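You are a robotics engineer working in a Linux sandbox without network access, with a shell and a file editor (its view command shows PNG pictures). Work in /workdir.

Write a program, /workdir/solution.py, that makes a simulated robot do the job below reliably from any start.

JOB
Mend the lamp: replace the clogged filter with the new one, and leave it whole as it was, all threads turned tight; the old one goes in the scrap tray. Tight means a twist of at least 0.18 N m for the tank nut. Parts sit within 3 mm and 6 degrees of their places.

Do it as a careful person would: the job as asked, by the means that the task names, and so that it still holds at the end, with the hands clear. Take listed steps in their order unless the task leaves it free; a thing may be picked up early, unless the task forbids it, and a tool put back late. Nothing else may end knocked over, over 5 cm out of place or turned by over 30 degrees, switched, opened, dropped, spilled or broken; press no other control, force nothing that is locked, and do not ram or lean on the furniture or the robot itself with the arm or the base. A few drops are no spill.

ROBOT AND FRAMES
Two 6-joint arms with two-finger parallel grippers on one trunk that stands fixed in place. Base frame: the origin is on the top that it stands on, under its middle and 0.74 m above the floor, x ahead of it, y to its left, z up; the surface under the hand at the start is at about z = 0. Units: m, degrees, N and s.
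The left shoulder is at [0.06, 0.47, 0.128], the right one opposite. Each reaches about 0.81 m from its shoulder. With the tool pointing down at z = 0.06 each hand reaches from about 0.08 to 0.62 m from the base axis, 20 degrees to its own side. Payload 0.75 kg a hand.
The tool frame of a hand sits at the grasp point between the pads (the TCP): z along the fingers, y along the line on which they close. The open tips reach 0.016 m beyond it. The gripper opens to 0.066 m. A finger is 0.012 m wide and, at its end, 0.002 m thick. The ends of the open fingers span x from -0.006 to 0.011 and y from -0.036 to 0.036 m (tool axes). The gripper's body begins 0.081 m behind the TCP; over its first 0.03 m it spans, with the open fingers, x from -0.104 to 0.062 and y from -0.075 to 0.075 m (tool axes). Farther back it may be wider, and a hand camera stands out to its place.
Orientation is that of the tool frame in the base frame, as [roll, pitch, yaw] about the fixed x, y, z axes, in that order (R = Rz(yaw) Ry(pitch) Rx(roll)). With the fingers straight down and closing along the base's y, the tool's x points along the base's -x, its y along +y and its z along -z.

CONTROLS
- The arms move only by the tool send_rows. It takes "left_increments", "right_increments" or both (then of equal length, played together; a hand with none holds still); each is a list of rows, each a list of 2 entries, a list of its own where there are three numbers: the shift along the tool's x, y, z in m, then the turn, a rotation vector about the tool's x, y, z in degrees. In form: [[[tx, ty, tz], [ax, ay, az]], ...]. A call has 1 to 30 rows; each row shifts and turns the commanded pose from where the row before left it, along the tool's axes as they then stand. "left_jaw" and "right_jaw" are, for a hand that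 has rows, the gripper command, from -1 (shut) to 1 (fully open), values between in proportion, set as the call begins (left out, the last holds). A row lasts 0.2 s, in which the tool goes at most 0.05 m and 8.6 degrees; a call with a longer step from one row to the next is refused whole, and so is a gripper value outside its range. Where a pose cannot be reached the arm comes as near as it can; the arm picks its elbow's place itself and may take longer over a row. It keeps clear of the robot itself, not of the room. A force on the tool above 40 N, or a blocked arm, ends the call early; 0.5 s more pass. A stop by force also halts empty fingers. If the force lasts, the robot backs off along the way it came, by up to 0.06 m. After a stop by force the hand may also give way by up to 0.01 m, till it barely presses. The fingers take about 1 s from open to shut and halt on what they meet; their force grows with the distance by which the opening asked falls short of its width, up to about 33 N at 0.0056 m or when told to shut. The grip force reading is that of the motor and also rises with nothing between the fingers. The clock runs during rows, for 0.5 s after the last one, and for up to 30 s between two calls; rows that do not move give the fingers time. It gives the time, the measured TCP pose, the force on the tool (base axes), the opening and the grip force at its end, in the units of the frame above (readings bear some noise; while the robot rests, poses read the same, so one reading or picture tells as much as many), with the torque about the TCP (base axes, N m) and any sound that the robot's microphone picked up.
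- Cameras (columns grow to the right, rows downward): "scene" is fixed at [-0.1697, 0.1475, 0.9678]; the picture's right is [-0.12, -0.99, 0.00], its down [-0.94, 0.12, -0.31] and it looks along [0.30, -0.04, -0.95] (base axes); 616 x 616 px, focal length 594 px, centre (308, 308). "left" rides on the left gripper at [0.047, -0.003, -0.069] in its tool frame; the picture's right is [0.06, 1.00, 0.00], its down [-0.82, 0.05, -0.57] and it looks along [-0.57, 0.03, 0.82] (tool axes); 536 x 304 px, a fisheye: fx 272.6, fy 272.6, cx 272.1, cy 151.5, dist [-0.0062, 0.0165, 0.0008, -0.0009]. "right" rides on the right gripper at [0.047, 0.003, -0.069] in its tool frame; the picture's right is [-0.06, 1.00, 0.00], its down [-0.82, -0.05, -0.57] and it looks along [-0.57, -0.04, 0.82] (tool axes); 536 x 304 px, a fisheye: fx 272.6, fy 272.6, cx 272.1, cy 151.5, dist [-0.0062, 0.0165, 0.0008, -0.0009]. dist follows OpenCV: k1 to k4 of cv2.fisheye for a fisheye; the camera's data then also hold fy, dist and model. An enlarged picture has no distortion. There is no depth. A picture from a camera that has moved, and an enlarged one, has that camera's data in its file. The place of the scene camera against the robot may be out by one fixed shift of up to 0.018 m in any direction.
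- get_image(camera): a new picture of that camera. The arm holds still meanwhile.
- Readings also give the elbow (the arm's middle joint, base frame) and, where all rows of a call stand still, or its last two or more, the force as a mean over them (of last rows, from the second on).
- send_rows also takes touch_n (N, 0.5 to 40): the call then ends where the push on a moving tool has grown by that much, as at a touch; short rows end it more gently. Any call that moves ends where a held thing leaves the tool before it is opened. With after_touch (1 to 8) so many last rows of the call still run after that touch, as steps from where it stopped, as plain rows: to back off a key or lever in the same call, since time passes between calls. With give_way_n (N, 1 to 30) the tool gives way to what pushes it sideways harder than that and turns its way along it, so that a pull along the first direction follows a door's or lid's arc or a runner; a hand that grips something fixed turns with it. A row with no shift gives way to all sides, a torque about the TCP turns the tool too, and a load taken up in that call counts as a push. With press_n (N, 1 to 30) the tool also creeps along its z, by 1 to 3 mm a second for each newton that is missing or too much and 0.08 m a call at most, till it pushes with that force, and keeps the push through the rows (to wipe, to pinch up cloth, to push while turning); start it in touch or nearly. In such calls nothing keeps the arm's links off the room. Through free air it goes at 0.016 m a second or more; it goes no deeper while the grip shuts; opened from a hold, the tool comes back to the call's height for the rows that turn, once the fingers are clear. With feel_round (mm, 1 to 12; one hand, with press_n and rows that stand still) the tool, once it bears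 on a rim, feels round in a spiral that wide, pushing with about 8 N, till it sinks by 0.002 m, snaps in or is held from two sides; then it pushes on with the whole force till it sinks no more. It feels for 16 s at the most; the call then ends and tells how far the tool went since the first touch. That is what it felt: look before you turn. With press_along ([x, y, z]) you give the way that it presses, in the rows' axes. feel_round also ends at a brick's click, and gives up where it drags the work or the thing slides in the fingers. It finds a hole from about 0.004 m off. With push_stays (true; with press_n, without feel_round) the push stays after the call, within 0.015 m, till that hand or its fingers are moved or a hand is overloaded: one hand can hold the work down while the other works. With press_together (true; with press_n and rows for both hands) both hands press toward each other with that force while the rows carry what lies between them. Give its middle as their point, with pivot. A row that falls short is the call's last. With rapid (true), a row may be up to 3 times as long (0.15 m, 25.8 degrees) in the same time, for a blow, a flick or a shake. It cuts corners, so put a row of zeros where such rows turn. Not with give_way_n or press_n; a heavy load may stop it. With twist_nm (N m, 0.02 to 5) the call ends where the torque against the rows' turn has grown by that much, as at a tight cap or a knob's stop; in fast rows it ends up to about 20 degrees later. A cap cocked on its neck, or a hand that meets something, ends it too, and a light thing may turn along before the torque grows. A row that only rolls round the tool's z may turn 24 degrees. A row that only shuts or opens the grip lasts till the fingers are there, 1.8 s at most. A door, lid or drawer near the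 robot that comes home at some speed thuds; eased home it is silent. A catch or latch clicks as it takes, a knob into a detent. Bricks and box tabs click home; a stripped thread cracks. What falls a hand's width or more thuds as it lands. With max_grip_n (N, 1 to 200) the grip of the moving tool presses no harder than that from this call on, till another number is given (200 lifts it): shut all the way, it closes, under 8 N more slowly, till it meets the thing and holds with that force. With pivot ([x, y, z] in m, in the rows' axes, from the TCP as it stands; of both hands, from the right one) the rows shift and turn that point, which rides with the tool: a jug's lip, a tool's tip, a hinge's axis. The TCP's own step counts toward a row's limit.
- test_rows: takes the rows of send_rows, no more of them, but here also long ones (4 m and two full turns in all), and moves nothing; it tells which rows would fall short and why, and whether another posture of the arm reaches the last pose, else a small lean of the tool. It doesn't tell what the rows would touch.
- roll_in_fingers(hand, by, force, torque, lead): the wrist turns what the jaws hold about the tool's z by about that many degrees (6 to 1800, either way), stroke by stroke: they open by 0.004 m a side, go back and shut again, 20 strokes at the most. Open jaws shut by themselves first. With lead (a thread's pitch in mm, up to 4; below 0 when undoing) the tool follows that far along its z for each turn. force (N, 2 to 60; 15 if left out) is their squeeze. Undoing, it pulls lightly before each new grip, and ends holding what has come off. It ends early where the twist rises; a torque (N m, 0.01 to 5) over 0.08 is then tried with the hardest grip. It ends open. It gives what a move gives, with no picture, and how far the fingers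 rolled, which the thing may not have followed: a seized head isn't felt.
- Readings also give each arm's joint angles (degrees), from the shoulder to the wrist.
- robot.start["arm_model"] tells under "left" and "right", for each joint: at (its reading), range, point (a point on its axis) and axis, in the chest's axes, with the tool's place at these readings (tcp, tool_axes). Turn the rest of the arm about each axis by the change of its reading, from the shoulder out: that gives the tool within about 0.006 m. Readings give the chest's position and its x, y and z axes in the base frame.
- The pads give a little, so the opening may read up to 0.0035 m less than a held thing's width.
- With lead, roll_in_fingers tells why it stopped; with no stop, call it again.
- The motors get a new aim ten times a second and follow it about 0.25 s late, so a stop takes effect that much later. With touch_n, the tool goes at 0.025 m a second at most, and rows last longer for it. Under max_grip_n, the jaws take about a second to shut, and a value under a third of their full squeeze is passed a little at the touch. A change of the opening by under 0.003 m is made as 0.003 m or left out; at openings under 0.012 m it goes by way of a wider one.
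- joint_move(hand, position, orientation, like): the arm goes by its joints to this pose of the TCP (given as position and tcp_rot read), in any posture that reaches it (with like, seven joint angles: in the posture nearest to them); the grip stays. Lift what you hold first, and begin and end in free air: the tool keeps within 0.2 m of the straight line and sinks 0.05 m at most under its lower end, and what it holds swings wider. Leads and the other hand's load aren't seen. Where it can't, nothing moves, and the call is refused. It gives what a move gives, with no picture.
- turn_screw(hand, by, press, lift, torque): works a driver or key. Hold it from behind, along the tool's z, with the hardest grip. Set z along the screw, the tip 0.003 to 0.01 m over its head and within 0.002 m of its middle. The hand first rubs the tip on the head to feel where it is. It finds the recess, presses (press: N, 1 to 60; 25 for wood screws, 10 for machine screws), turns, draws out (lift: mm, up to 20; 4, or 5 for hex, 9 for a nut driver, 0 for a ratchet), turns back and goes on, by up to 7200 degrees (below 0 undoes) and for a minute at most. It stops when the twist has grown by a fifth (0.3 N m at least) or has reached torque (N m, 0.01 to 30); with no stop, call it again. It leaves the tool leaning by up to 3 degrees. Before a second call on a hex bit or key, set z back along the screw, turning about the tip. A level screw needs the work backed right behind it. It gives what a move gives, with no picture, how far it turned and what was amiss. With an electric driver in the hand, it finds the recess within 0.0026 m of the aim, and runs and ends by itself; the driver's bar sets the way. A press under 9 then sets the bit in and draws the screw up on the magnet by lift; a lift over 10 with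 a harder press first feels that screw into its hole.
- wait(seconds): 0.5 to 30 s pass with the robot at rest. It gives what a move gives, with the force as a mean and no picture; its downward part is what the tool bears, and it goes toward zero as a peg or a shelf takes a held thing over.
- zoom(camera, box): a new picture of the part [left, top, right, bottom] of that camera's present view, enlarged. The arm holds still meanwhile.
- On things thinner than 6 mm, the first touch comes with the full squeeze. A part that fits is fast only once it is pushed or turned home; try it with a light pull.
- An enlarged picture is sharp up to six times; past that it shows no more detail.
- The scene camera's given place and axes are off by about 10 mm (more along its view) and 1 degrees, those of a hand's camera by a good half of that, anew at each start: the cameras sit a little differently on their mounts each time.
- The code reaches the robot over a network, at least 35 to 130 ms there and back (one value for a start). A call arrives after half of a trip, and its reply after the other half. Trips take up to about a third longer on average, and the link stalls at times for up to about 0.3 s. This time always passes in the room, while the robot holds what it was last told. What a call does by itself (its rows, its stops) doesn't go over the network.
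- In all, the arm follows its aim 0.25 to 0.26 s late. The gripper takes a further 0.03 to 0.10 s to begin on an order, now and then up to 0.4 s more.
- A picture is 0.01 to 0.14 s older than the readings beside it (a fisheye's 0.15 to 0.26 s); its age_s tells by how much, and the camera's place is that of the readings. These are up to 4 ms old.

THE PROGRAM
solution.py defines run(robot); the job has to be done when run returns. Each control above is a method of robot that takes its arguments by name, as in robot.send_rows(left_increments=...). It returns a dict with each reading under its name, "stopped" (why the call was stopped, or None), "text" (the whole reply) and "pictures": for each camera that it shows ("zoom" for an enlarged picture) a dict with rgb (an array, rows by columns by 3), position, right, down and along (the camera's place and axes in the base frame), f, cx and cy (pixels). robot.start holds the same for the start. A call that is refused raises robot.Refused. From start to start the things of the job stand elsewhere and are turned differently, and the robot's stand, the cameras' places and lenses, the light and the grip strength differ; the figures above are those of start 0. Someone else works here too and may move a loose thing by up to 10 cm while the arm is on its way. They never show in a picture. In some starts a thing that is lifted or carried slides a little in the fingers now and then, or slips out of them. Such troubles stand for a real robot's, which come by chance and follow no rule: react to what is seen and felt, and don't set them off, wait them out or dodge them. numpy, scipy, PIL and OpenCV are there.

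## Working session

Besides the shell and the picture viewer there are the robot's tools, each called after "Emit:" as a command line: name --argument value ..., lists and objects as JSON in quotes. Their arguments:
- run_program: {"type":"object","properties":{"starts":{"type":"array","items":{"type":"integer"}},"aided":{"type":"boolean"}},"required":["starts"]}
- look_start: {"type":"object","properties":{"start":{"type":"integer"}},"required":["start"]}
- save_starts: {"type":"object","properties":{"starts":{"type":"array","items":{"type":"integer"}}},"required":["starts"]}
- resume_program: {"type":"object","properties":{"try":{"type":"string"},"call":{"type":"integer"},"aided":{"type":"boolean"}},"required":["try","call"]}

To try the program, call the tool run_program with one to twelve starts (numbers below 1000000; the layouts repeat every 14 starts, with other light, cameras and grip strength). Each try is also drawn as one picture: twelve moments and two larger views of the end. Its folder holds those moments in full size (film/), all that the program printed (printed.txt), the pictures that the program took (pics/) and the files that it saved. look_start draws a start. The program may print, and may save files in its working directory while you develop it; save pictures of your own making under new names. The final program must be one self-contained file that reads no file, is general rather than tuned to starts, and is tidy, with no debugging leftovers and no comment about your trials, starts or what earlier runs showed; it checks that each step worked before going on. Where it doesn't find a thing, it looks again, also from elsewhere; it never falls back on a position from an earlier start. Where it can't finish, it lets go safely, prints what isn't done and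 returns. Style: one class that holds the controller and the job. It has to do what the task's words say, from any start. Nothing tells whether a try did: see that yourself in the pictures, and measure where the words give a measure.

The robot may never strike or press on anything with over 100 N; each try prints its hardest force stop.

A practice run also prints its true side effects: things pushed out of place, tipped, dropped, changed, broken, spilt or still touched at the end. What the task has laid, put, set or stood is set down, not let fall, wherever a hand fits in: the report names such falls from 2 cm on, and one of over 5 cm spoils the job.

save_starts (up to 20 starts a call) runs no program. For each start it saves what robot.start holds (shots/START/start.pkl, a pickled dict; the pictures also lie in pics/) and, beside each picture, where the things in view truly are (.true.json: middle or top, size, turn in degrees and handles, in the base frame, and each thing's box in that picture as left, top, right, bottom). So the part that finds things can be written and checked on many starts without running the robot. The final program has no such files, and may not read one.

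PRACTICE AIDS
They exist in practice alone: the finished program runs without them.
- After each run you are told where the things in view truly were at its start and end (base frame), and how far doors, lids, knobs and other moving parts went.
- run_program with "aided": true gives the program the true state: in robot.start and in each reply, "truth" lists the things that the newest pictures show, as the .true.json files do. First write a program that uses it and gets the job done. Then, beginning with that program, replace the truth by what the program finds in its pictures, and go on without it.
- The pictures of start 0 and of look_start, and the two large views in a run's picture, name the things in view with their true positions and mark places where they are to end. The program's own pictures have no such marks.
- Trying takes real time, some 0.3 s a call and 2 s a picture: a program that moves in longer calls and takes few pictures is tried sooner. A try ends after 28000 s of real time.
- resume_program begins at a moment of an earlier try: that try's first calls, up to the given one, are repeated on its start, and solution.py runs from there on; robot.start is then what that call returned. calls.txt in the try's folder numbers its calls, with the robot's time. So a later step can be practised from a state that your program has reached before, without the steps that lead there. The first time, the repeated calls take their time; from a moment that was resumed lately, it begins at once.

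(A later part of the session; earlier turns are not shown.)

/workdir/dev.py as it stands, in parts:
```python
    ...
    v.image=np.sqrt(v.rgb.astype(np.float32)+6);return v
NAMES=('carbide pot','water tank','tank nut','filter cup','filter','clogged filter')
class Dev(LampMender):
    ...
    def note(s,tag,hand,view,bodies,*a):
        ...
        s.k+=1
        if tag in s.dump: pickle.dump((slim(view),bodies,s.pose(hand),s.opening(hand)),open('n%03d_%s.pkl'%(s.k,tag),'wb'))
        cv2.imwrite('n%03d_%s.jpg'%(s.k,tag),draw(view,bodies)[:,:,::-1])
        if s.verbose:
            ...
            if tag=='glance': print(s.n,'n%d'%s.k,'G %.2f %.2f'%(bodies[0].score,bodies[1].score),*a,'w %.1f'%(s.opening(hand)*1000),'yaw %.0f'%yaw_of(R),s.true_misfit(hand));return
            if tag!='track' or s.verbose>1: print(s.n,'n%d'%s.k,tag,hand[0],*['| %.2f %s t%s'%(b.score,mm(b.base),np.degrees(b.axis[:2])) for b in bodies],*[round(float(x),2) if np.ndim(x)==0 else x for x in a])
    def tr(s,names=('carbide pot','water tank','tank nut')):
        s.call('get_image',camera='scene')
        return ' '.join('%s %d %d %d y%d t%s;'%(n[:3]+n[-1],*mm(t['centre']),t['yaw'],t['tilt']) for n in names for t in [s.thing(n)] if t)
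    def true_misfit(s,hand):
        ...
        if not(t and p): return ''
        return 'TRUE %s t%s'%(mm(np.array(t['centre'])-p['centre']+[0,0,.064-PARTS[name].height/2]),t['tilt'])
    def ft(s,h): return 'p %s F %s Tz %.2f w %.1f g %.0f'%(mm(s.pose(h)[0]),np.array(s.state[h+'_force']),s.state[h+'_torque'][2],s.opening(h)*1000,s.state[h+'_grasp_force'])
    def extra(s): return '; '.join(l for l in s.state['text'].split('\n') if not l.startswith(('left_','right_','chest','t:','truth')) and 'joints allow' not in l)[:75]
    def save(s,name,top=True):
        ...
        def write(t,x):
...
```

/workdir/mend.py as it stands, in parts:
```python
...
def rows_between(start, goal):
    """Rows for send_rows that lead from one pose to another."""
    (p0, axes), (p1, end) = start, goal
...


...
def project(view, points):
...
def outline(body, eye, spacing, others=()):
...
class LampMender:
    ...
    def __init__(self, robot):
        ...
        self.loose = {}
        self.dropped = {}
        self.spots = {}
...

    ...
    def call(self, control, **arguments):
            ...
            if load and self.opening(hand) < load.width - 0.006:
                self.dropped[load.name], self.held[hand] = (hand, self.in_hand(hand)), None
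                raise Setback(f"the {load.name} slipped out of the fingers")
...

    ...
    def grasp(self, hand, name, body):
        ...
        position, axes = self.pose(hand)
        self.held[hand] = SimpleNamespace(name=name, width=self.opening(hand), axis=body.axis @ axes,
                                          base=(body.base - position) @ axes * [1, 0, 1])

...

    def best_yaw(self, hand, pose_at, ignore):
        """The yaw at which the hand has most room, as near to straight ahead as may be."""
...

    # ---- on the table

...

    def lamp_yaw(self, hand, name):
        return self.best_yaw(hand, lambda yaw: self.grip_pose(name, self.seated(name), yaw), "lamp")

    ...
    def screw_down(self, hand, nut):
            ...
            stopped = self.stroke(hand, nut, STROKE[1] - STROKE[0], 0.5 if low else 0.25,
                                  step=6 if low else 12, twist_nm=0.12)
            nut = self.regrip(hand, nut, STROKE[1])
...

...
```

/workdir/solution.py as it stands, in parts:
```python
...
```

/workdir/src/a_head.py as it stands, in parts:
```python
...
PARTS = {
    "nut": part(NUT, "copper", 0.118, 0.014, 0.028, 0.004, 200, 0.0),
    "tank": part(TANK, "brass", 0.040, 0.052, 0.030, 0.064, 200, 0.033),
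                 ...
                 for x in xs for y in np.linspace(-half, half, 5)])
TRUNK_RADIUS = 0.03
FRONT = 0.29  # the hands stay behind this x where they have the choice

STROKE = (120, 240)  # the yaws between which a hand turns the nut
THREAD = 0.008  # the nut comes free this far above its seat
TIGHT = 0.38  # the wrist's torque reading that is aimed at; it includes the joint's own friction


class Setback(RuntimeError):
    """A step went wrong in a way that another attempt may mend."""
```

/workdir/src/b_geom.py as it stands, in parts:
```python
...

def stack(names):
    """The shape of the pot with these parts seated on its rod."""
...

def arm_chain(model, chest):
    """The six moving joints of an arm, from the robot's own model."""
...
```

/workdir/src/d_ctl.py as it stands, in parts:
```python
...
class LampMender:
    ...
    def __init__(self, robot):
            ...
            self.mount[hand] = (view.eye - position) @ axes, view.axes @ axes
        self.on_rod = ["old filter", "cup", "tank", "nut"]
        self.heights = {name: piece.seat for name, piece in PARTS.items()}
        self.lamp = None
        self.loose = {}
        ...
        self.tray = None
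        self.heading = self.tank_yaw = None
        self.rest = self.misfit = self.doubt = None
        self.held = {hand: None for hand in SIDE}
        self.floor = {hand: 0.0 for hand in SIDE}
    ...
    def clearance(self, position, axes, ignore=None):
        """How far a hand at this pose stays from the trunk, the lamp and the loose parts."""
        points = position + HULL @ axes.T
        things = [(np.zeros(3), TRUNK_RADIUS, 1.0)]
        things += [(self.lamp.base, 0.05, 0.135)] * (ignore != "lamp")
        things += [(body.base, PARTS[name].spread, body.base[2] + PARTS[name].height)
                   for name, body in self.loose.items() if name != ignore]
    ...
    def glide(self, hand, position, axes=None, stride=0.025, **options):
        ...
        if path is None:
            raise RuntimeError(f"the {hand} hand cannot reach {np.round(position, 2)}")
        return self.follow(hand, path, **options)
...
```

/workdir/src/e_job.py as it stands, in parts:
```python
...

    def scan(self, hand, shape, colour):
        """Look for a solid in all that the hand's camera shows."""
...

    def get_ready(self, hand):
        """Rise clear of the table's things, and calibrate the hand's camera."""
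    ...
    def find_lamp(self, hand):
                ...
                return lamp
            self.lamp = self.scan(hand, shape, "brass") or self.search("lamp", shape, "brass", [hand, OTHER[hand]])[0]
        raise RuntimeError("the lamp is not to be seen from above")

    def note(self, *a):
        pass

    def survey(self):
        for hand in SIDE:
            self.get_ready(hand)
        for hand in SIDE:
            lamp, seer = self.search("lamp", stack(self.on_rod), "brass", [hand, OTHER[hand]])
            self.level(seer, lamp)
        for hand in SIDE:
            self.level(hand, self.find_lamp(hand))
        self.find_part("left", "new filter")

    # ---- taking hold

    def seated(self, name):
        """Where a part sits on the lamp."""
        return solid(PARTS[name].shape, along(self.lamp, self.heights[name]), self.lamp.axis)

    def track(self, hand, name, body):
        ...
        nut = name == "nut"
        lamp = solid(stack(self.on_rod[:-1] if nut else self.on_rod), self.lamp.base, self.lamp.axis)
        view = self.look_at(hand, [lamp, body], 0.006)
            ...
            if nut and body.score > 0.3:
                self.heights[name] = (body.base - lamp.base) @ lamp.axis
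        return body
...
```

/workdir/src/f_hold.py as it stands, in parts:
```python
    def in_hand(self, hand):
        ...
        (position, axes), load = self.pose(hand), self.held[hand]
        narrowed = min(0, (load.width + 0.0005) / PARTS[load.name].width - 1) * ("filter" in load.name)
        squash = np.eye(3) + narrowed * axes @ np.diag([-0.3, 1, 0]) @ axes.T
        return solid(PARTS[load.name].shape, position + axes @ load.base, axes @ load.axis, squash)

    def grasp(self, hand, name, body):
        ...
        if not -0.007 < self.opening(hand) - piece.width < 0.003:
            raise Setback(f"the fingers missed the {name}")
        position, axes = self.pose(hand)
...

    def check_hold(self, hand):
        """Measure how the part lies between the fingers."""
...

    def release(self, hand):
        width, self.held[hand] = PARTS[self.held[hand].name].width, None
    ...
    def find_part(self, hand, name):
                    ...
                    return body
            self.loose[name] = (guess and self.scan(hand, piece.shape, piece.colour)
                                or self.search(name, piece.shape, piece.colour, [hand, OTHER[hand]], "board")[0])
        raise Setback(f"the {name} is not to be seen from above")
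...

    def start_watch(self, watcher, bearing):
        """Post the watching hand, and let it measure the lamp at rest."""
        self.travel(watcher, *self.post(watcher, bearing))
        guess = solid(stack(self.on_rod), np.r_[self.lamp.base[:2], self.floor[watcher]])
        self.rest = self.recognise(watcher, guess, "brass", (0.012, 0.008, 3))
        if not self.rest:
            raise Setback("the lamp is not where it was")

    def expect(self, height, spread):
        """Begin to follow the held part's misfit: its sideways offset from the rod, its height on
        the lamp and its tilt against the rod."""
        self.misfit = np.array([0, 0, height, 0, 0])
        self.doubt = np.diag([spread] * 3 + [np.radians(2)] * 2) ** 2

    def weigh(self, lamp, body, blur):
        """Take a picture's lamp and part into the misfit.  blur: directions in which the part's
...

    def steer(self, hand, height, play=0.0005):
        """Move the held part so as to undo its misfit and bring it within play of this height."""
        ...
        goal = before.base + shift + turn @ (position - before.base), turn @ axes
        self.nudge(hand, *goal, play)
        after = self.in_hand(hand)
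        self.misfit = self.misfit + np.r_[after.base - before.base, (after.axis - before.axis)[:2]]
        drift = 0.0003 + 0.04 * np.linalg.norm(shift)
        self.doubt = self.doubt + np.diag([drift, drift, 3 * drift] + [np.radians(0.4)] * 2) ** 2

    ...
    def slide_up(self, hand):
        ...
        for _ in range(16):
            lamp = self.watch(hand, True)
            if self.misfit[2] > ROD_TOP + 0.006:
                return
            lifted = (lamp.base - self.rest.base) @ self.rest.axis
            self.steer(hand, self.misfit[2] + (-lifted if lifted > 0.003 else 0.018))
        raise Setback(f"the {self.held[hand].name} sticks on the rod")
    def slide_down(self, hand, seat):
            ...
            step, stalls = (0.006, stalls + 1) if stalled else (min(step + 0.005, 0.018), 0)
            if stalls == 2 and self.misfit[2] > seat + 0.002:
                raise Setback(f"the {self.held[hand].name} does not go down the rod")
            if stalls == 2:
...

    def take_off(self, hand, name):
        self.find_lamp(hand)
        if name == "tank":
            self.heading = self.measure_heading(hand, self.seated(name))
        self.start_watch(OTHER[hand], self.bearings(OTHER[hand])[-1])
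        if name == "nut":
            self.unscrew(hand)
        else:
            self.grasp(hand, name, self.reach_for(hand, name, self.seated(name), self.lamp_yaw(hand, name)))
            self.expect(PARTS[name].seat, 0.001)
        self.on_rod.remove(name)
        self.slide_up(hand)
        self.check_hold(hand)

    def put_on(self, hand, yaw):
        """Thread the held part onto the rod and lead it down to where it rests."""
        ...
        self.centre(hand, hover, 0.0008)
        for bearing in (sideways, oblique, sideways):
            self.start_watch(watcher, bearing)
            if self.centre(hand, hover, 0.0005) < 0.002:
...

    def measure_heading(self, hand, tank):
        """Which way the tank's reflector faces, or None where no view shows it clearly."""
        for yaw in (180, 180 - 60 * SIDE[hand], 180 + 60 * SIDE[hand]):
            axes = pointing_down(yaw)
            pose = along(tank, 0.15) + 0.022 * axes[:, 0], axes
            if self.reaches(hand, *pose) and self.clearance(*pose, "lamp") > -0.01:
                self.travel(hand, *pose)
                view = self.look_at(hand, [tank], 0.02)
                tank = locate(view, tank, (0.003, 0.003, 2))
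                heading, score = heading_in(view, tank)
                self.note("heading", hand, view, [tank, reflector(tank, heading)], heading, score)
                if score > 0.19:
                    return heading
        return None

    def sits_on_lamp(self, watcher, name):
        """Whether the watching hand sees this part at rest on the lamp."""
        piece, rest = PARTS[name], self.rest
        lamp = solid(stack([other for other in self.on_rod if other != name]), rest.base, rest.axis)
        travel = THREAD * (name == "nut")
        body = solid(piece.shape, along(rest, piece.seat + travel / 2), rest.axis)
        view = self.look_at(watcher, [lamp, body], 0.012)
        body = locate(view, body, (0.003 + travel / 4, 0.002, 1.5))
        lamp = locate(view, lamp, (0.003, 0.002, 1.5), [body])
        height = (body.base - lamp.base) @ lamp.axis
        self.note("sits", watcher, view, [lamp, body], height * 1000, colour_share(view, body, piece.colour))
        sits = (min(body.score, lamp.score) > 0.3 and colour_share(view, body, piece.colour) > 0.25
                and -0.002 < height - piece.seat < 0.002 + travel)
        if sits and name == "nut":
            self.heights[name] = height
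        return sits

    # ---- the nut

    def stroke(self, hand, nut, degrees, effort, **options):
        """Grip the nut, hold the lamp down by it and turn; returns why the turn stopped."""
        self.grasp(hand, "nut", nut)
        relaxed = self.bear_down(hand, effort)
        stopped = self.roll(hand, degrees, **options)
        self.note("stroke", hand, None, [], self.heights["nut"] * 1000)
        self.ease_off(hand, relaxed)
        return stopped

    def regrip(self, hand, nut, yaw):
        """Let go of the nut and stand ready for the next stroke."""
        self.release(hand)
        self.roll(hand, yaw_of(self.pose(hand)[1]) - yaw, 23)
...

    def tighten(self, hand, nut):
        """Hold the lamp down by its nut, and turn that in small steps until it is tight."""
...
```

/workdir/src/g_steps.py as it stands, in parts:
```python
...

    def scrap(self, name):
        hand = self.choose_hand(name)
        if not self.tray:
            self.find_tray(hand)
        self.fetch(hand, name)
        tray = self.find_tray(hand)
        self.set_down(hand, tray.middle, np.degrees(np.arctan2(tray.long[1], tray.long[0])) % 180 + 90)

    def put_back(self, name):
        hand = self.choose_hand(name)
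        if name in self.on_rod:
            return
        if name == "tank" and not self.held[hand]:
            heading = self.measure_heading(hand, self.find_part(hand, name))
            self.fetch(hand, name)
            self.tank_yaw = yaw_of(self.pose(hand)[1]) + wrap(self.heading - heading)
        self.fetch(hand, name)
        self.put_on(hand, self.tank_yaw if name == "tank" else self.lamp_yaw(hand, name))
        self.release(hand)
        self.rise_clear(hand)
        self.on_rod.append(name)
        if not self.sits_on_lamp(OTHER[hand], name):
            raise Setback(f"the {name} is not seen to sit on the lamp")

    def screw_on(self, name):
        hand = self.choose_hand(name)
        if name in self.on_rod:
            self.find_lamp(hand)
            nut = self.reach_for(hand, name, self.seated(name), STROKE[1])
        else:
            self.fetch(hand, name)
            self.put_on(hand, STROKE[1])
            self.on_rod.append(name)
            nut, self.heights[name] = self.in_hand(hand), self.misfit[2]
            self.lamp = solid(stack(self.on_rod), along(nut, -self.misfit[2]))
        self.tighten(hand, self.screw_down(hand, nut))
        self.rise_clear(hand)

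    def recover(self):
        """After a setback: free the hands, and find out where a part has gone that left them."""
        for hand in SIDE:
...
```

```bash
cd /workdir && python3 - <<'E'
def sub(f,a,b,c=1):
    f='src/'+f;s=open(f).read(); assert a in s,(f,a[:70]); open(f,'w').write(s.replace(a,b,c))
def between(f,a,b,new):
    f='src/'+f;s=open(f).read(); i=s.index(a); j=s.index(b,i) if b else len(s); open(f,'w').write(s[:i]+new+s[j:])
# ---- head
sub('a_head.py','''    "nut": part(NUT, "copper", 0.118, 0.014, 0.028, 0.004, 200, 0.0),''','''    "nut": part(NUT, "copper", 0.118, 0.014, 0.028, 0.0055, 200, 0.0),''')
sub('a_head.py','TRUNK_RADIUS = 0.03\n','TRUNK_RADIUS = 0.03\nSHOULDER_RADIUS = 0.075\n')
sub('a_head.py','''TIGHT = 0.38  # the wrist's torque reading that is aimed at; it includes the joint's own friction
''','''TIGHT = 0.24  # the least twist (N m) that is accepted, with a margin for the reading's noise
ATTEMPTS = 6
''')
sub('a_head.py','class Setback(RuntimeError):','class Setback(Exception):')
# ---- geometry
between('b_geom.py','def stack(names):','def arm_chain','''def stack(heights, without=None):
    """The shape of the pot with parts on its rod, given by name with their heights, lowest first."""
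    shape = POT[:-2]
    for name, height in heights.items():
        if name != without:
            piece = PARTS[name].shape + [0, height, 0]
            below = POT[:10] if name == "tank" else shape[shape[:, 1] <= height + 1e-9]
            if below[-1, 1] < height - 1e-9:
                below = np.vstack([below, (below[-1, 0], height, 0)])
            shape = np.vstack([below, piece])
    return shape if shape[-1, 1] > POT[-2, 1] else np.vstack([shape, (POT[-2, 0], shape[-1, 1], 0), POT[-2:]])


''')
# ---- control
sub('d_ctl.py','''        self.on_rod = ["old filter", "cup", "tank", "nut"]
        self.heights = {name: piece.seat for name, piece in PARTS.items()}
''','''        self.on_rod = {name: PARTS[name].seat for name in ("old filter", "cup", "tank", "nut")}
''')
sub('d_ctl.py','''        things = [(np.zeros(3), TRUNK_RADIUS, 1.0)]
''','''        things = [(np.zeros(3), TRUNK_RADIUS, 1.0)]
        things += [(chain.points[0], SHOULDER_RADIUS, 0.2) for chain in self.chain.values()]
''')
sub('d_ctl.py','from the trunk, the lamp and','from the robot, the lamp and')
for f in ('d_ctl.py','e_job.py'):
    s=open('src/'+f).read();open('src/'+f,'w').write(s.replace('raise RuntimeError(','raise Setback('))
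# ---- finding
between('e_job.py','    def scan(self','    def get_ready','''    def scan(self, hand, name, shape, colour):
        """Look for a solid in all that the hand's camera shows, but for the places of other things."""
        taken = [body.base for other, body in self.loose.items() if other != name]
        taken += [self.lamp.base] if name != "lamp" else []
        for guess in sweep(self.snap(hand), shape, colour, 4):
            if all(np.linalg.norm((guess.base - base)[:2]) > 0.025 for base in taken):
                body = self.recognise(hand, guess, colour, (0.006, 0.015, 6))
                if body and abs(along(body, shape[-1, 1] / 2)[2] - shape[-1, 1] / 2) < 0.05:
                    return body
        return None

    def search(self, hands, name, shape, colour, first):
        """Look for a solid from one lookout after the other; returns it and the hand that saw it."""
        for lookout in sorted(LOOKOUTS, key=lambda other: other != first):
            for hand in hands:
                if not self.held[hand]:
                    self.go_lookout(hand, lookout)
                    body = self.scan(hand, name, shape, colour)
                    if body:
                        return body, hand
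        raise Setback(f"the {name} is not to be seen")

''')
sub('e_job.py','''            self.lamp = self.scan(hand, shape, "brass") or self.search("lamp", shape, "brass", [hand, OTHER[hand]])[0]
''','''            self.lamp = (self.scan(hand, "lamp", shape, "brass")
                         or self.search([hand, OTHER[hand]], "lamp", shape, "brass", "middle")[0])
''')
between('e_job.py','    def note(self','    # ---- taking hold','''    def survey(self):
        for hand in SIDE:
            self.get_ready(hand)
        for hand in SIDE:
            lamp, seer = self.search([hand, OTHER[hand]], "lamp", stack(self.on_rod), "brass", "middle")
            self.level(seer, lamp)
        for hand in SIDE:
            self.level(hand, self.find_lamp(hand))

''')
sub('e_job.py','along(self.lamp, self.heights[name])','along(self.lamp, self.on_rod.get(name, PARTS[name].seat))')
sub('e_job.py','stack(self.on_rod[:-1] if nut else self.on_rod)','stack(self.on_rod, "nut")')
sub('e_job.py','self.heights[name] = (body.base','self.on_rod[name] = (body.base')
sub('e_job.py','''            self.nudge(hand, *goal, play)
        return body
''','''            self.nudge(hand, *goal, play)
        if max(self.miss(hand, *goal)[:2]) > 0.003 + tolerance:
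            raise Setback(f"the {hand} hand does not get to the {name}")
        return body
''')
# ---- holding
between('f_hold.py','        narrowed = min(0','        return solid(PARTS[load.name].shape, position','''        narrowed = min(0, (self.opening(hand) + 0.0012) / PARTS[load.name].width - 1) * ("filter" in load.name)
        squash = np.eye(3) + narrowed * axes @ np.diag([-0.2, 1, 0]) @ axes.T
''')
between('f_hold.py','    def check_hold','    def release','''    def check_hold(self, hand, view=None):
        """Measure how the part lies between the fingers; returns it."""
        guess = self.in_hand(hand)
        view = view or self.look_at(hand, [guess], 0.008)
        body = locate(view, guess, (0.002, 0.002, 3))
        if body.score < 0.45:
            body = max(body, locate(view, guess, (0.004, 0.004, 8)), key=lambda found: found.score)
        self.note("hold", hand, view, [body], (body.base - guess.base) * 1000)
        if body.score > 0.3:
            (position, axes), load = self.pose(hand), self.held[hand]
            load.base, load.axis = (body.base - position) @ axes, body.axis @ axes
        return moved(self.in_hand(hand), self.in_hand(hand).base, score=body.score)

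''')
sub('f_hold.py','''            self.loose[name] = (guess and self.scan(hand, piece.shape, piece.colour)
                                or self.search(name, piece.shape, piece.colour, [hand, OTHER[hand]], "board")[0])''','''            self.loose[name] = (guess and self.scan(hand, name, piece.shape, piece.colour)
                                or self.search([hand, OTHER[hand]], name, piece.shape, piece.colour, "board")[0])''')
between('f_hold.py','    def weigh(','    def steer(','''    def weigh(self, view, rod, body, across, deep, lean):
        """Take what a picture shows into the misfit.  It may be off so far across and along the
        line of sight (m), and in the part's lean (degrees)."""
        height = (body.base - rod.base) @ rod.axis
        seen = np.r_[(body.base - along(rod, height))[:2], height, (body.axis - rod.axis)[:2]]
        sight = unit(body.base - view.eye)
        noise = np.diag([across, across, 0.0003] + [np.radians(lean)] * 2) ** 2
        noise[:3, :3] += np.outer(sight, sight) * deep ** 2
        noise[3:, 3:] += np.outer(sight[:2], sight[:2]) * np.radians(5 * lean) ** 2
        gain = self.doubt @ np.linalg.inv(self.doubt + noise)
        self.misfit, self.doubt = self.misfit + gain @ (seen - self.misfit), self.doubt - gain @ self.doubt
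        self.note("weigh", "left", view, [rod, body], seen[:3] * 1000, np.degrees(seen[3:]))

    def carried(self, before, after):
        """Take a move of the held part into the misfit."""
        self.misfit = self.misfit + np.r_[after.base - before.base, (after.axis - before.axis)[:2]]

    def search_spread(self):
        return float(np.clip(np.sqrt(self.doubt.diagonal()[:3].max()), 0.002, 0.01))

    def glance(self, hand):
        """Let the working hand's camera measure the misfit, past its load; returns whether it could."""
        before, spread = self.in_hand(hand), self.search_spread()
        lamp = solid(stack(self.on_rod, self.held[hand].name), before.base - self.misfit[:3])
        view = self.look_at(hand, [lamp, before], 0.004 + spread)
        body = self.check_hold(hand, view)
        self.carried(before, body)
        lamp = locate(view, lamp, (spread, spread, 0.03), [body])
        if lamp.score < 0.4 or body.score < 0.3:
            self.note("lost", hand, view, [lamp, body])
            return False
        self.weigh(view, lamp, body, 0.0005, 0.0012, 0.5)
        return True

    def watch(self, hand, touching):
        """Measure the misfit with both cameras; returns how far the lamp has been lifted.  While
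        the part touches the rod, a lean of the lamp counts as the part's own."""
        name, rest = self.held[hand].name, self.rest
        glanced = name != "tank" and self.glance(hand)
        lamp = solid(stack(self.on_rod, name), rest.base, rest.axis)
        body = moved(self.in_hand(hand), along(rest, self.misfit[2]) + np.r_[self.misfit[:2], 0],
                     unit(rest.axis + np.r_[self.misfit[3:], 0]))
        for spread in (self.search_spread(), 0.012):
            view = self.look_at(OTHER[hand], [lamp, body], 0.004 + 2 * spread)
            found = locate(view, body, (spread, spread, 3))
            if found.score > 0.3 or glanced:
                break
        lamp = locate(view, lamp, (0.002, 0.002, 1.5), [found])
        if lamp.score < 0.25 or found.score < 0.25 and not glanced:
            self.note("lost", OTHER[hand], view, [lamp, found])
            raise Setback(f"the {name} and the lamp are not seen as expected")
        if not touching:
            self.rest = lamp
        if found.score > 0.25 and not (glanced and "filter" in name):
            self.weigh(view, moved(lamp, lamp.base, self.rest.axis, lamp.score), found, 0.0002, 0.005, 0.4)
        self.note("misfit", hand, None, [], self.misfit[:3] * 1000, np.degrees(self.misfit[3:]), (lamp.base - rest.base) * 1000)
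        return (lamp.base - self.rest.base) @ self.rest.axis

''')
sub('f_hold.py','''        after = self.in_hand(hand)
        self.misfit = self.misfit + np.r_[after.base - before.base, (after.axis - before.axis)[:2]]
''','''        self.carried(before, self.in_hand(hand))
''')
sub('f_hold.py','''            lamp = self.watch(hand, True)
            if self.misfit[2] > ROD_TOP + 0.006:
                return
            lifted = (lamp.base - self.rest.base) @ self.rest.axis
''','''            lifted = self.watch(hand, True)
            if self.misfit[2] > ROD_TOP + 0.006:
                return
''')
sub('f_hold.py','''            if stalls == 2 and self.misfit[2] > seat + 0.002:
''','''            if stalls == 2 and self.misfit[2] > seat + 0.002 + max(TIP - self.held[hand].base[2], 0):
''')
between('f_hold.py','    def take_off(','    def put_on(','''    def take_off(self, hand, name):
        self.find_lamp(hand)
        if name == "tank" and self.heading is None:
            self.heading = self.measure_heading(hand, self.seated(name))
        self.start_watch(OTHER[hand], self.bearings(OTHER[hand])[-1])
        if name == "nut":
            self.unscrew(hand)
        else:
            self.grasp(hand, name, self.reach_for(hand, name, self.seated(name), self.lamp_yaw(hand, name)))
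            self.expect(self.on_rod[name], 0.001)
        del self.on_rod[name]
        self.slide_up(hand)
        self.check_hold(hand)

''')
sub('f_hold.py','''        for bearing in (sideways, oblique, sideways):
''','''        for bearing in (sideways, oblique, sideways):
''')
between('f_hold.py','    def measure_heading(','    # ---- the nut','''    def measure_heading(self, hand, tank):
        """Which way the tank's reflector faces, from the view that shows it most clearly."""
        sightings = []
        for yaw in (180, 180 - 60 * SIDE[hand], 180 + 60 * SIDE[hand]):
            axes = pointing_down(yaw)
            pose = along(tank, 0.15) + 0.022 * axes[:, 0], axes
            if self.reaches(hand, *pose) and self.clearance(*pose, "lamp") > -0.01:
                self.travel(hand, *pose)
            view = self.look_at(hand, [tank], 0.02)
            tank = locate(view, tank, (0.003, 0.003, 2))
            sightings.append(heading_in(view, tank))
            self.note("heading", hand, view, [tank, reflector(tank, sightings[-1][0])], *sightings[-1])
            if sightings[-1][1] > 0.19:
                break
        return max(sightings, key=lambda sighting: sighting[1])[0]

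    def height_on_rod(self, watcher, name):
        """How high on the rod the watching hand sees this part, or None where it is not there."""
        piece, rest = PARTS[name], self.rest
        lamp = solid(stack(self.on_rod, name), rest.base, rest.axis)
        view = self.look_at(watcher, [lamp, solid(piece.shape, along(rest, ROD_TOP - piece.entry), rest.axis)], 0.012)
        for start in np.arange(piece.seat, ROD_TOP - piece.entry + 0.004, 0.006):
            body = locate(view, solid(piece.shape, along(rest, start), rest.axis), (0.003, 0.002, 1.5))
            if body.score > 0.35 and colour_share(view, body, piece.colour) > 0.25:
                lamp = locate(view, lamp, (0.003, 0.002, 1.5), [body])
                height = (body.base - lamp.base) @ lamp.axis
                self.note("sits", watcher, view, [lamp, body], height * 1000, colour_share(view, body, piece.colour))
                if lamp.score > 0.3 and height > piece.seat - 0.002 and angle(body.axis, lamp.axis) < 10:
                    return height
        self.note("absent", watcher, view, [lamp, body])
        return None

''')
s=open('src/f_hold.py').read();open('src/f_hold.py','w').write(s.replace('self.heights["nut"]','self.on_rod["nut"]'))
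between('f_hold.py','    def stroke(','    def regrip','''    def stroke(self, hand, nut, degrees, effort, **options):
        """Grip the nut, hold the lamp down by it and turn; returns why the turn stopped."""
        self.grasp(hand, "nut", nut)
        relaxed = self.bear_down(hand, effort)
        stopped = self.roll(hand, degrees, **options)
        if degrees > 0 and not stopped:
            self.drag.append(self.twist(hand))
        self.note("stroke", hand, None, [], self.on_rod["nut"] * 1000, self.twist(hand))
        self.ease_off(hand, relaxed)
        return stopped

''')
sub('d_ctl.py','        self.heading = self.tank_yaw = None\n','        self.heading = self.tank_yaw = None\n        self.drag = [0.05]\n')
between('f_hold.py','    def tighten(',None,'''    def tighten(self, hand, nut, push):
        """Hold the lamp down by its nut, and turn that in small steps; returns whether it is tight.
        What the wrist needed to turn the loose nut does not count."""
        self.grasp(hand, "nut", nut)
        needed = TIGHT + np.median(self.drag)
        relaxed, turned, most = self.bear_down_with(hand, push), 0, 0
        while most < needed and turned < 100 and self.twist(hand) > most - 0.08:
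            step = float(np.clip((needed + 0.015 - self.twist(hand)) / 0.035, 1.2, 6))
            self.roll(hand, step)
            turned, most = turned + step, max(most, self.twist(hand))
            self.note("tighten", hand, None, [], self.twist(hand), turned, needed)
        self.check_hold(hand)
        clear_of_tank = self.held[hand].base[2] > TIP + 0.0005
        self.note("tips", hand, None, [], (self.held[hand].base[2] - TIP) * 1000)
        self.ease_off(hand, relaxed)
        self.release(hand)
        return most >= needed and clear_of_tank

''')
between('g_steps.py','    def scrap(',None,'''    def scrap(self, name):
        hand = self.choose_hand(name)
        if not self.tray:
            self.find_tray(hand)
        self.fetch(hand, name)
        tray = self.find_tray(hand)
        self.set_down(hand, tray.middle, np.degrees(np.arctan2(tray.long[1], tray.long[0])) % 180 + 90)
        tray = self.find_tray(hand)
        offset = self.loose[name].base - tray.middle
        if np.any(np.abs([offset @ tray.long, offset @ np.cross(UP, tray.long)]) > TRAY_SIZE / 2 - 0.02):
            raise Setback(f"the {name} is not in the tray")

    def settle(self, watcher, name, fallen):
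        """Note where a part is that has left the fingers: on the rod, or else near where it fell."""
        height = self.height_on_rod(watcher, name)
        if height is None:
            self.on_rod.pop(name, None)
            self.loose[name] = solid(fallen.shape, np.r_[fallen.base[:2], self.floor[OTHER[watcher]] + BOARD_TOP / 2])
        else:
            self.on_rod[name] = height if height > PARTS[name].seat + 0.002 else PARTS[name].seat

    def put_back(self, name):
        hand = self.choose_hand(name)
        if self.on_rod.get(name) == PARTS[name].seat:
            return
        turn = 0
        if name == "tank" and name in self.loose:
            turn = wrap(self.heading - self.measure_heading(hand, self.find_part(hand, name)))
        if not self.held[hand]:
            self.fetch(hand, name)
            self.tank_yaw = np.clip(yaw_of(self.pose(hand)[1]) + turn, 135, 225)
        yaw = self.lamp_yaw(hand, name)
        if name == "tank" and self.clearance(*self.grip_pose(name, self.seated(name), self.tank_yaw), "lamp") > 0.01:
            yaw = self.tank_yaw
        self.put_on(hand, yaw)
        body = self.in_hand(hand)
        self.release(hand)
        self.dropped[name] = hand, body
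        self.rise_clear(hand)
        self.settle(OTHER[hand], name, self.dropped.pop(name)[1])
        if self.on_rod.get(name) != PARTS[name].seat:
            raise Setback(f"the {name} does not sit on the lamp")

    def aim_reflector(self):
        """Turn the seated tank until its reflector faces the way it did."""
        hand = self.choose_hand("tank")
        for _ in range(6):
            self.find_lamp(hand)
            turn = wrap(self.heading - self.measure_heading(hand, self.seated("tank")))
            if abs(turn) < 3:
                return
            turn = np.clip(turn, -60, 60)
            yaw = self.best_yaw(hand, lambda yaw: self.grip_pose("tank", self.seated("tank"), yaw + turn / 2), "lamp")
            tank = self.reach_for(hand, "tank", self.seated("tank"), yaw)
            self.grasp(hand, "tank", tank)
            (position, axes), spin = self.pose(hand), rot(tank.axis * np.radians(turn))
            self.move(hand, position + 0.002 * UP, axes)
            self.move(hand, tank.base + spin @ (position - tank.base) + 0.002 * UP, spin @ axes)
            self.release(hand)
            self.rise_clear(hand)
        raise Setback("the tank does not keep its heading")

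    def screw_on(self, name):
        hand = self.choose_hand(name)
        if name in self.on_rod:
            self.find_lamp(hand)
            nut = self.reach_for(hand, name, self.seated(name), STROKE[1])
        else:
            self.fetch(hand, name)
            self.put_on(hand, STROKE[1])
            nut, self.on_rod[name] = self.in_hand(hand), self.misfit[2]
            self.lamp = solid(stack(self.on_rod), along(nut, -self.misfit[2]))
        nut = self.screw_down(hand, nut)
        for push in (20, 25, 30):
            if self.tighten(hand, nut, push):
                self.rise_clear(hand)
                return
            nut = self.regrip(hand, nut, STROKE[1])
        raise Setback("the nut is not tight yet")

    def recover(self):
        """After a setback: free the hands, and find out where the lamp is and what has left them."""
        for hand in SIDE:
            self.command[hand] = self.joints(hand)
            if not self.held[hand] or self.held[hand].name in self.on_rod:
                self.held[hand] = None
                self.set_jaw(hand, FULL_OPENING)
            self.rise_clear(hand)
        for name, (hand, body) in list(self.dropped.items()):
            self.withdraw(hand)
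            self.start_watch(OTHER[hand], self.bearings(OTHER[hand])[-1])
            self.settle(OTHER[hand], name, body)
            del self.dropped[name]

    def persist(self, step, *arguments):
        """Try a step until it has worked; returns whether it has."""
        for attempt in range(ATTEMPTS):
            try:
                if attempt:
                    self.recover()
                step(*arguments)
                return True
            except (Setback, ValueError, self.robot.Refused) as setback:
                print(f"Setback: {setback}.")
        return False

    def clear_hands(self):
        """Set down whatever is still held, and take both hands away."""
        for hand, load in self.held.items():
            if load:
                self.set_down(hand, self.free_spot(hand, load.name), 180)
        for hand in SIDE:
            self.withdraw(hand)

    def mend(self):
        steps = [("find the lamp", self.survey),
                 ("find the new filter", self.find_part, "left", "new filter"),
                 ("take the nut off", self.put_aside, "nut"),
                 ("take the tank off", self.put_aside, "tank"),
                 ("take the cup off", self.put_aside, "cup"),
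                 ("lay the clogged filter in the scrap tray", self.scrap, "old filter"),
                 ("put the new filter on", self.put_back, "new filter"),
                 ("put the cup back", self.put_back, "cup"),
                 ("put the tank back", self.put_back, "tank"),
                 ("turn the reflector as it was", self.aim_reflector),
                 ("screw the nut on tight", self.screw_on, "nut")]
        while steps and self.persist(*steps[0][1:]):
            self.note("done", "left", None, [], steps[0][0])
            steps.pop(0)
        self.persist(self.clear_hands)
        print("Not done: " + "; ".join(step[0] for step in steps) + "." if steps else "The lamp is mended.")
''')
between('f_hold.py','    def start_watch(','    def expect(','''    def start_watch(self, watcher, bearing):
        """Post the watching hand, and let it measure the lamp at rest."""
        for _ in range(2):
            self.travel(watcher, *self.post(watcher, bearing))
            guess = solid(stack(self.on_rod), np.r_[self.lamp.base[:2], self.floor[watcher]])
            self.rest = self.recognise(watcher, guess, "brass", (0.012, 0.008, 3))
            if self.rest:
                return
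            self.rise_clear(OTHER[watcher])
            self.find_lamp(watcher)
        raise Setback("the lamp is not to be seen from the side")

''')
E
cat src/g_steps.py | head -32; grep -n "heights\b" src/*.py | grep -v "^src/c_vis\|b_geom"; grep -n "on_rod" src/*.py | cut -c1-140
```

```text
    # ---- the steps

    def choose_hand(self, name):
        """The hand that holds a part, else the one that is to take it."""
        for hand, load in self.held.items():
            if load and load.name == name:
                return hand
        if name in self.loose:
            first = "left" if self.loose[name].base[1] > 0 else "right"
        else:
            first = "left" if "filter" in name else "right"
        top = self.grip_pose(name, solid(PARTS[name].shape, np.r_[self.lamp.base[:2], CLEAR + 0.005]), 180)
        return first if self.reaches(first, *top) else OTHER[first]

    def fetch(self, hand, name):
        if name in self.on_rod:
            self.take_off(hand, name)
        elif not self.held[hand]:
            self.pick_up(hand, name)

    def put_aside(self, name):
        hand = self.choose_hand(name)
        if not self.held[hand]:
            self.spots[name] = self.free_spot(hand, name)
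        self.fetch(hand, name)
        self.set_down(hand, self.spots[name], 180)

    def scrap(self, name):
        hand = self.choose_hand(name)
        if not self.tray:
            self.find_tray(hand)
        self.fetch(hand, name)
src/f_hold.py:382:        heights = []
src/f_hold.py:383:        while len(heights) < 6 or heights[-6] - heights[-1] > 0.0008:
src/f_hold.py:388:            heights.append(self.on_rod["nut"])
src/f_hold.py:389:            if stopped and heights[-1] < PARTS["nut"].seat + 0.001:
src/d_ctl.py:19:        self.on_rod = {name: PARTS[name].seat for name in ("old filter", "cup", "tank", "nut")}
src/e_job.py:73:        shape = stack(self.on_rod)
src/e_job.py:89:            lamp, seer = self.search([hand, OTHER[hand]], "lamp", stack(self.on_rod), "brass", "middle")
src/e_job.py:98:        return solid(PARTS[name].shape, along(self.lamp, self.on_rod.get(name, PARTS[name].seat)), self.lamp.axis)
src/e_job.py:102:        if name not in self.on_rod:
src/e_job.py:108:        lamp = solid(stack(self.on_rod, "nut"), self.lamp.base, self.lamp.axis)
src/e_job.py:117:                self.on_rod[name] = (body.base - lamp.base) @ lamp.axis
src/e_job.py:148:        return self.home_in(hand, name, body, yaw, 0.0, 0.0008 if name in self.on_rod else 0.0012)
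src/f_hold.py:149:            guess = solid(stack(self.on_rod), np.r_[self.lamp.base[:2], self.floor[watcher]])
src/f_hold.py:186:        lamp = solid(stack(self.on_rod, self.held[hand].name), before.base - self.misfit[:3])
src/f_hold.py:202:        lamp = solid(stack(self.on_rod, name), rest.base, rest.axis)
src/f_hold.py:286:            self.expect(self.on_rod[name], 0.001)
src/f_hold.py:287:        del self.on_rod[name]
src/f_hold.py:324:    def height_on_rod(self, watcher, name):
src/f_hold.py:327:        lamp = solid(stack(self.on_rod, name), rest.base, rest.axis)
src/f_hold.py:349:        self.note("stroke", hand, None, [], self.on_rod["nut"] * 1000, self.twist(hand))
src/f_hold.py:369:            if self.on_rod["nut"] > PARTS["nut"].seat + THREAD - 0.0018:
src/f_hold.py:370:                self.expect(self.on_rod["nut"], 0.001)
src/f_hold.py:384:            low = self.on_rod["nut"] < PARTS["nut"].seat + 0.0012
src/f_hold.py:388:            heights.append(self.on_rod["nut"])
src/g_steps.py:16:        if name in self.on_rod:
src/g_steps.py:42:        height = self.height_on_rod(watcher, name)
src/g_steps.py:44:            self.on_rod.pop(name, None)
src/g_steps.py:47:            self.on_rod[name] = height if height > PARTS[name].seat + 0.002 else PARTS[name].seat
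src/g_steps.py:51:        if self.on_rod.get(name) == PARTS[name].seat:
src/g_steps.py:68:        if self.on_rod.get(name) != PARTS[name].seat:
src/g_steps.py:92:        if name in self.on_rod:
src/g_steps.py:98:            nut, self.on_rod[name] = self.in_hand(hand), self.misfit[2]
src/g_steps.py:99:            self.lamp = solid(stack(self.on_rod), along(nut, -self.misfit[2]))
src/g_steps.py:112:            if not self.held[hand] or self.held[hand].name in self.on_rod:
```

```bash
cd /workdir && python3 - <<'E'
def sub(f,a,b,c=1):
    f='src/'+f;s=open(f).read(); assert a in s,(f,a[:70]); open(f,'w').write(s.replace(a,b,c))
def between(f,a,b,new):
    f='src/'+f;s=open(f).read(); i=s.index(a); j=s.index(b,i) if b else len(s); open(f,'w').write(s[:i]+new+s[j:])
between('f_hold.py','    def height_on_rod(','    # ---- the nut','''    def height_on_rod(self, watcher, name):
        """How high on the rod the watching hand sees this part, or None where it is not there."""
        piece, rest = PARTS[name], self.rest
        lamp = solid(stack(self.on_rod, name), rest.base, rest.axis)
        guesses = [solid(piece.shape, along(rest, height), rest.axis)
                   for height in np.arange(piece.seat, ROD_TOP - piece.entry + 0.004, 0.006)]
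        view = self.look_at(watcher, [lamp, guesses[0], guesses[-1]], 0.012)
        body = max((locate(view, guess, (0.003, 0.002, 1.5)) for guess in guesses), key=lambda found: found.score)
        lamp = locate(view, lamp, (0.003, 0.002, 1.5), [body])
        height = (body.base - lamp.base) @ lamp.axis
        self.note("sits", watcher, view, [lamp, body], height * 1000, colour_share(view, body, piece.colour))
        seen = body.score > 0.4 and lamp.score > 0.3 and colour_share(view, body, piece.colour) > 0.25
        return height if seen and height > piece.seat - 0.002 else None

    def settle(self, name):
        """Note where a part is that has left the fingers: on the rod, or else near where it fell."""
        (hand, body), seat = self.let_go[name], PARTS[name].seat
        near = np.linalg.norm((body.base - self.lamp.base)[:2]) < 0.04
        height = self.height_on_rod(OTHER[hand], name) if near else None
        if height is None:
            self.on_rod.pop(name, None)
            self.loose[name] = solid(body.shape, np.r_[body.base[:2], self.floor[hand] + BOARD_TOP / 2])
        else:
            self.on_rod[name] = height if height > seat + 0.002 else seat
        del self.let_go[name]

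''')
between('f_hold.py','    def tighten(',None,'''    def tighten(self, hand, nut, push):
        """Hold the lamp down by its nut, and turn that in small steps; returns whether it is tight.
        What the wrist needed to turn the loose nut does not count."""
        self.grasp(hand, "nut", nut)
        drag, relaxed = np.median(self.drag), self.bear_down_with(hand, push)
        twist, leeway = 0, 100
        while twist < TIGHT and leeway > 0:
            step = float(np.clip((TIGHT + 0.015 - twist) / 0.035, 1.2, 6))
            self.roll(hand, step)
            twist = self.twist(hand) - drag
            leeway = min(leeway - step, 12 if twist > 0.1 else leeway)
            self.note("tighten", hand, None, [], twist, leeway, drag)
        self.check_hold(hand)
        self.note("tips", hand, None, [], (self.held[hand].base[2] - TIP) * 1000)
        self.ease_off(hand, relaxed)
        fingers_clear_of_tank = self.held[hand].base[2] > TIP + 0.0005
        return twist >= TIGHT and fingers_clear_of_tank

''')
between('g_steps.py','    def settle(','    def aim_reflector','''    def put_back(self, name):
        if self.on_rod.get(name) == PARTS[name].seat:
            return
        hand = self.choose_hand(name)
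        if name == "tank" and name in self.loose:
            self.tank_turn = wrap(self.heading - self.measure_heading(hand, self.find_part(hand, name)))
        self.fetch(hand, name)
        wish = self.held[hand].yaw + self.tank_turn if name == "tank" else 180
        self.put_on(hand, self.lamp_yaw(hand, name, wish))
        self.let_go[name] = hand, self.in_hand(hand)
        self.release(hand)
        self.rise_clear(hand)
        self.settle(name)
        if self.on_rod.get(name) != PARTS[name].seat:
            raise Setback(f"the {name} does not sit on the lamp")

''')
sub('g_steps.py','''            yaw = self.best_yaw(hand, lambda yaw: self.grip_pose("tank", self.seated("tank"), yaw + turn / 2), "lamp")
            tank = self.reach_for(hand, "tank", self.seated("tank"), yaw)
''','''            tank = self.reach_for(hand, "tank", self.seated("tank"), self.lamp_yaw(hand, "tank") - turn / 2)
''')
sub('g_steps.py','np.clip(turn, -60, 60)','np.clip(turn, -50, 50)')
sub('g_steps.py','''            if self.tighten(hand, nut, push):
''','''            if self.tighten(hand, nut, push):
                self.release(hand)
''')
between('g_steps.py','        for name, (hand, body) in list(self.dropped','    def persist','''        for name, (hand, _) in list(self.let_go.items()):
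            self.withdraw(hand)
            self.start_watch(OTHER[hand], self.bearings(OTHER[hand])[-1])
            self.settle(name)

''')
sub('d_ctl.py','self.heading = self.tank_yaw = None\n','self.heading, self.tank_turn = None, 0.0\n')
sub('d_ctl.py','self.dropped = {}','self.let_go = {}')
sub('d_ctl.py','self.dropped[load.name]','self.let_go[load.name]')
between('f_hold.py','    def best_yaw(','    # ---- on the table','''    def best_yaw(self, hand, pose_at, ignore, wish=180):
        """The yaw at which the hand has most room, as near to the wished one as may be."""
        def merit(yaw):
            pose = pose_at(yaw)
            return min(self.clearance(*pose, ignore), 0.02) - abs(yaw - wish) * 2e-5 - (not self.reaches(hand, *pose))
        return max([*range(90, 271, 15), np.clip(wish, 90, 270)], key=merit)

''')
between('f_hold.py','    def lamp_yaw(','    def take_off','''    def lamp_yaw(self, hand, name, wish=180):
        return self.best_yaw(hand, lambda yaw: self.grip_pose(name, self.seated(name), yaw), "lamp", wish)

''')
sub('f_hold.py','''width=self.opening(hand), axis=body.axis @ axes,
                                          base=(body.base - position) @ axes * [1, 0, 1])''','''width=self.opening(hand), yaw=yaw_of(axes),
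                                          base=(body.base - position) @ axes * [1, 0, 1], axis=body.axis @ axes)''')
E
cat > devpart.py <<'E'


# ======================= development only
import sys,pickle,copy,traceback
np.set_printoptions(precision=1,suppress=True,linewidth=190)
def mm(x): return np.round(np.asarray(x)*1000,1)
def draw(v,bodies):
    im=(255*(v.rgb/255.)**.7).astype(np.uint8).copy()
    im[v.free==0]//=2;im[v.free==0,2]+=40
    for k,b in enumerate(bodies):
        P,_=outline(b,v.eye,7*np.linalg.norm(v.eye-b.base)/v.focal,[o for o in bodies if o is not b])
        if len(P):
          for u in project(v,P):
            if np.abs(u).max()<5000: cv2.circle(im,(int(round(u[0]*8)),int(round(u[1]*8))),6,[(0,255,0),(0,255,255),(255,0,255)][k%3],-1,cv2.LINE_AA,3)
        cv2.putText(im,'%.2f'%b.score,(5+60*k,im.shape[0]-8),0,.6,(0,255,0),2)
    return im
def slim(v):
    v=copy.copy(v);v.image=None;v.responses={};return v
def fat(v):
    v.image=np.sqrt(v.rgb.astype(np.float32)+6);return v
NAMES=('carbide pot','water tank','tank nut','filter cup','filter','clogged filter')
TRUE={'nut':'tank nut','cup':'filter cup','tank':'water tank','new filter':'filter','old filter':'clogged filter'}
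def fmt(a): return [round(float(x),2) if np.ndim(x)==0 and not isinstance(x,str) else x for x in a]
class Dev(LampMender):
    k=0;dump=()
    def __init__(s,robot):
        s.n=0;super().__init__(robot)
    def call(s,c,**k):
        s.n+=1
        try: return super().call(c,**k)
        finally:
            t=s.extra()
            if c=='send_rows' and t and 'touch_n' not in k and 'twist_nm' not in k: print(s.n,'TEXT',t[:200])
    def recover(s):
        print(s.n,'RECOVER',s.tr(),[(h,mm(s.pose(h)[0])) for h in SIDE]);s.save('recover');super().recover()
    def thing(s,name):
        for t in s.state.get('truth',[]):
            if t['name']==name and 'centre' in t: return t
    def note(s,tag,hand,view,bodies,*a):
        if tag=='done':
            print(s.n,'DONE',*a,s.tr());s.save(a[0][-8:].replace(' ','_'));return
        if view is None:
            if tag=='misfit': print(s.n,'  M',*a,'Fz %.0f'%s.state[hand+'_force'][2],s.true_misfit(hand))
            else: print(s.n,tag,hand[0],s.ft(hand),*fmt(a),s.extra()[:18])
            return
        s.k+=1
        if tag in s.dump: pickle.dump((slim(view),bodies,s.pose(hand),s.opening(hand)),open('n%03d_%s.pkl'%(s.k,tag),'wb'))
        cv2.imwrite('n%03d_%s.jpg'%(s.k,tag),draw(view,bodies)[:,:,::-1])
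        if tag=='weigh': print(s.n,'n%d'%s.k,'w %.2f %.2f'%(bodies[0].score,bodies[1].score),*a);return
        print(s.n,'n%d'%s.k,tag,hand[0],*['| %.2f %s t%s'%(b.score,mm(b.base),np.degrees(b.axis[:2])) for b in bodies],*fmt(a))
    def tr(s):
        if 'truth' not in s.robot.start: return ''
        s.n+=1;s.state.update(s.robot.get_image(camera='scene'))
        return ' '.join('%s %d %d %d y%d t%s;'%(n[:3]+n[-1],*mm(t['centre']),t['yaw'],t['tilt']) for n in NAMES for t in [s.thing(n)] if t)
    def true_misfit(s,hand):
        name=s.held[hand].name;t=s.thing(TRUE[name]);p=s.thing('carbide pot')
        if not(t and p): return ''
        return 'TRUE %s t%s'%(mm(np.array(t['centre'])-p['centre']+[0,0,.064-PARTS[name].height/2]),t['tilt'])
    def ft(s,h): return 'p %s F %s Tz %.2f w %.1f g %.0f'%(mm(s.pose(h)[0]),np.array(s.state[h+'_force']),s.state[h+'_torque'][2],s.opening(h)*1000,s.state[h+'_grasp_force'])
    def extra(s): return '; '.join(l for l in s.state['text'].split('\n') if l and not l.startswith(('left_','right_','chest','t:','truth')) and 'joints allow' not in l)
    def save(s,name):
        pickle.dump({k:v for k,v in s.__dict__.items() if k not in('robot','state')},open('snap_%d_%s.pkl'%(s.n,name),'wb'))
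def restore(robot,name):
    b=Dev.__new__(Dev);b.__dict__.update(pickle.load(open(name,'rb')))
    b.robot=robot;b.state=dict(robot.start);b.call('wait',seconds=.5);return b
def go(robot,b=None,fn=None):
    out=sys.stdout;log=open('log.txt','w')
    class Tee:
        line=''
        def write(t,x):
            log.write(x);t.line+=x
            if x.endswith('\n'):
                if any(k in t.line for k in('Setback','ERROR','mended','Not done')): out.write(t.line[:160].rstrip()+'\n')
                t.line='';log.flush()
        def flush(t): log.flush()
    sys.stdout=Tee()
    b=b or Dev(robot)
    try: (fn or b.mend)()
    except Exception as e:
        print('ERROR',b.n,repr(e),[f.name for f in traceback.extract_tb(e.__traceback__)][2:]);traceback.print_exc(file=log)
    log.close();sys.stdout=out
def run(robot):
    go(robot)
E
cat > build.sh <<'E'
cd /workdir
cat src/*.py | grep -v "self.note(" > mend.py
cat src/*.py devpart.py > dev.py
cp dev.py solution.py
E
sh build.sh; python3 -c "import dev,mend"; python3 -m pyflakes mend.py 2>&1 | head; nproc
```

```text
python3.13: No module named pyflakes
2
```

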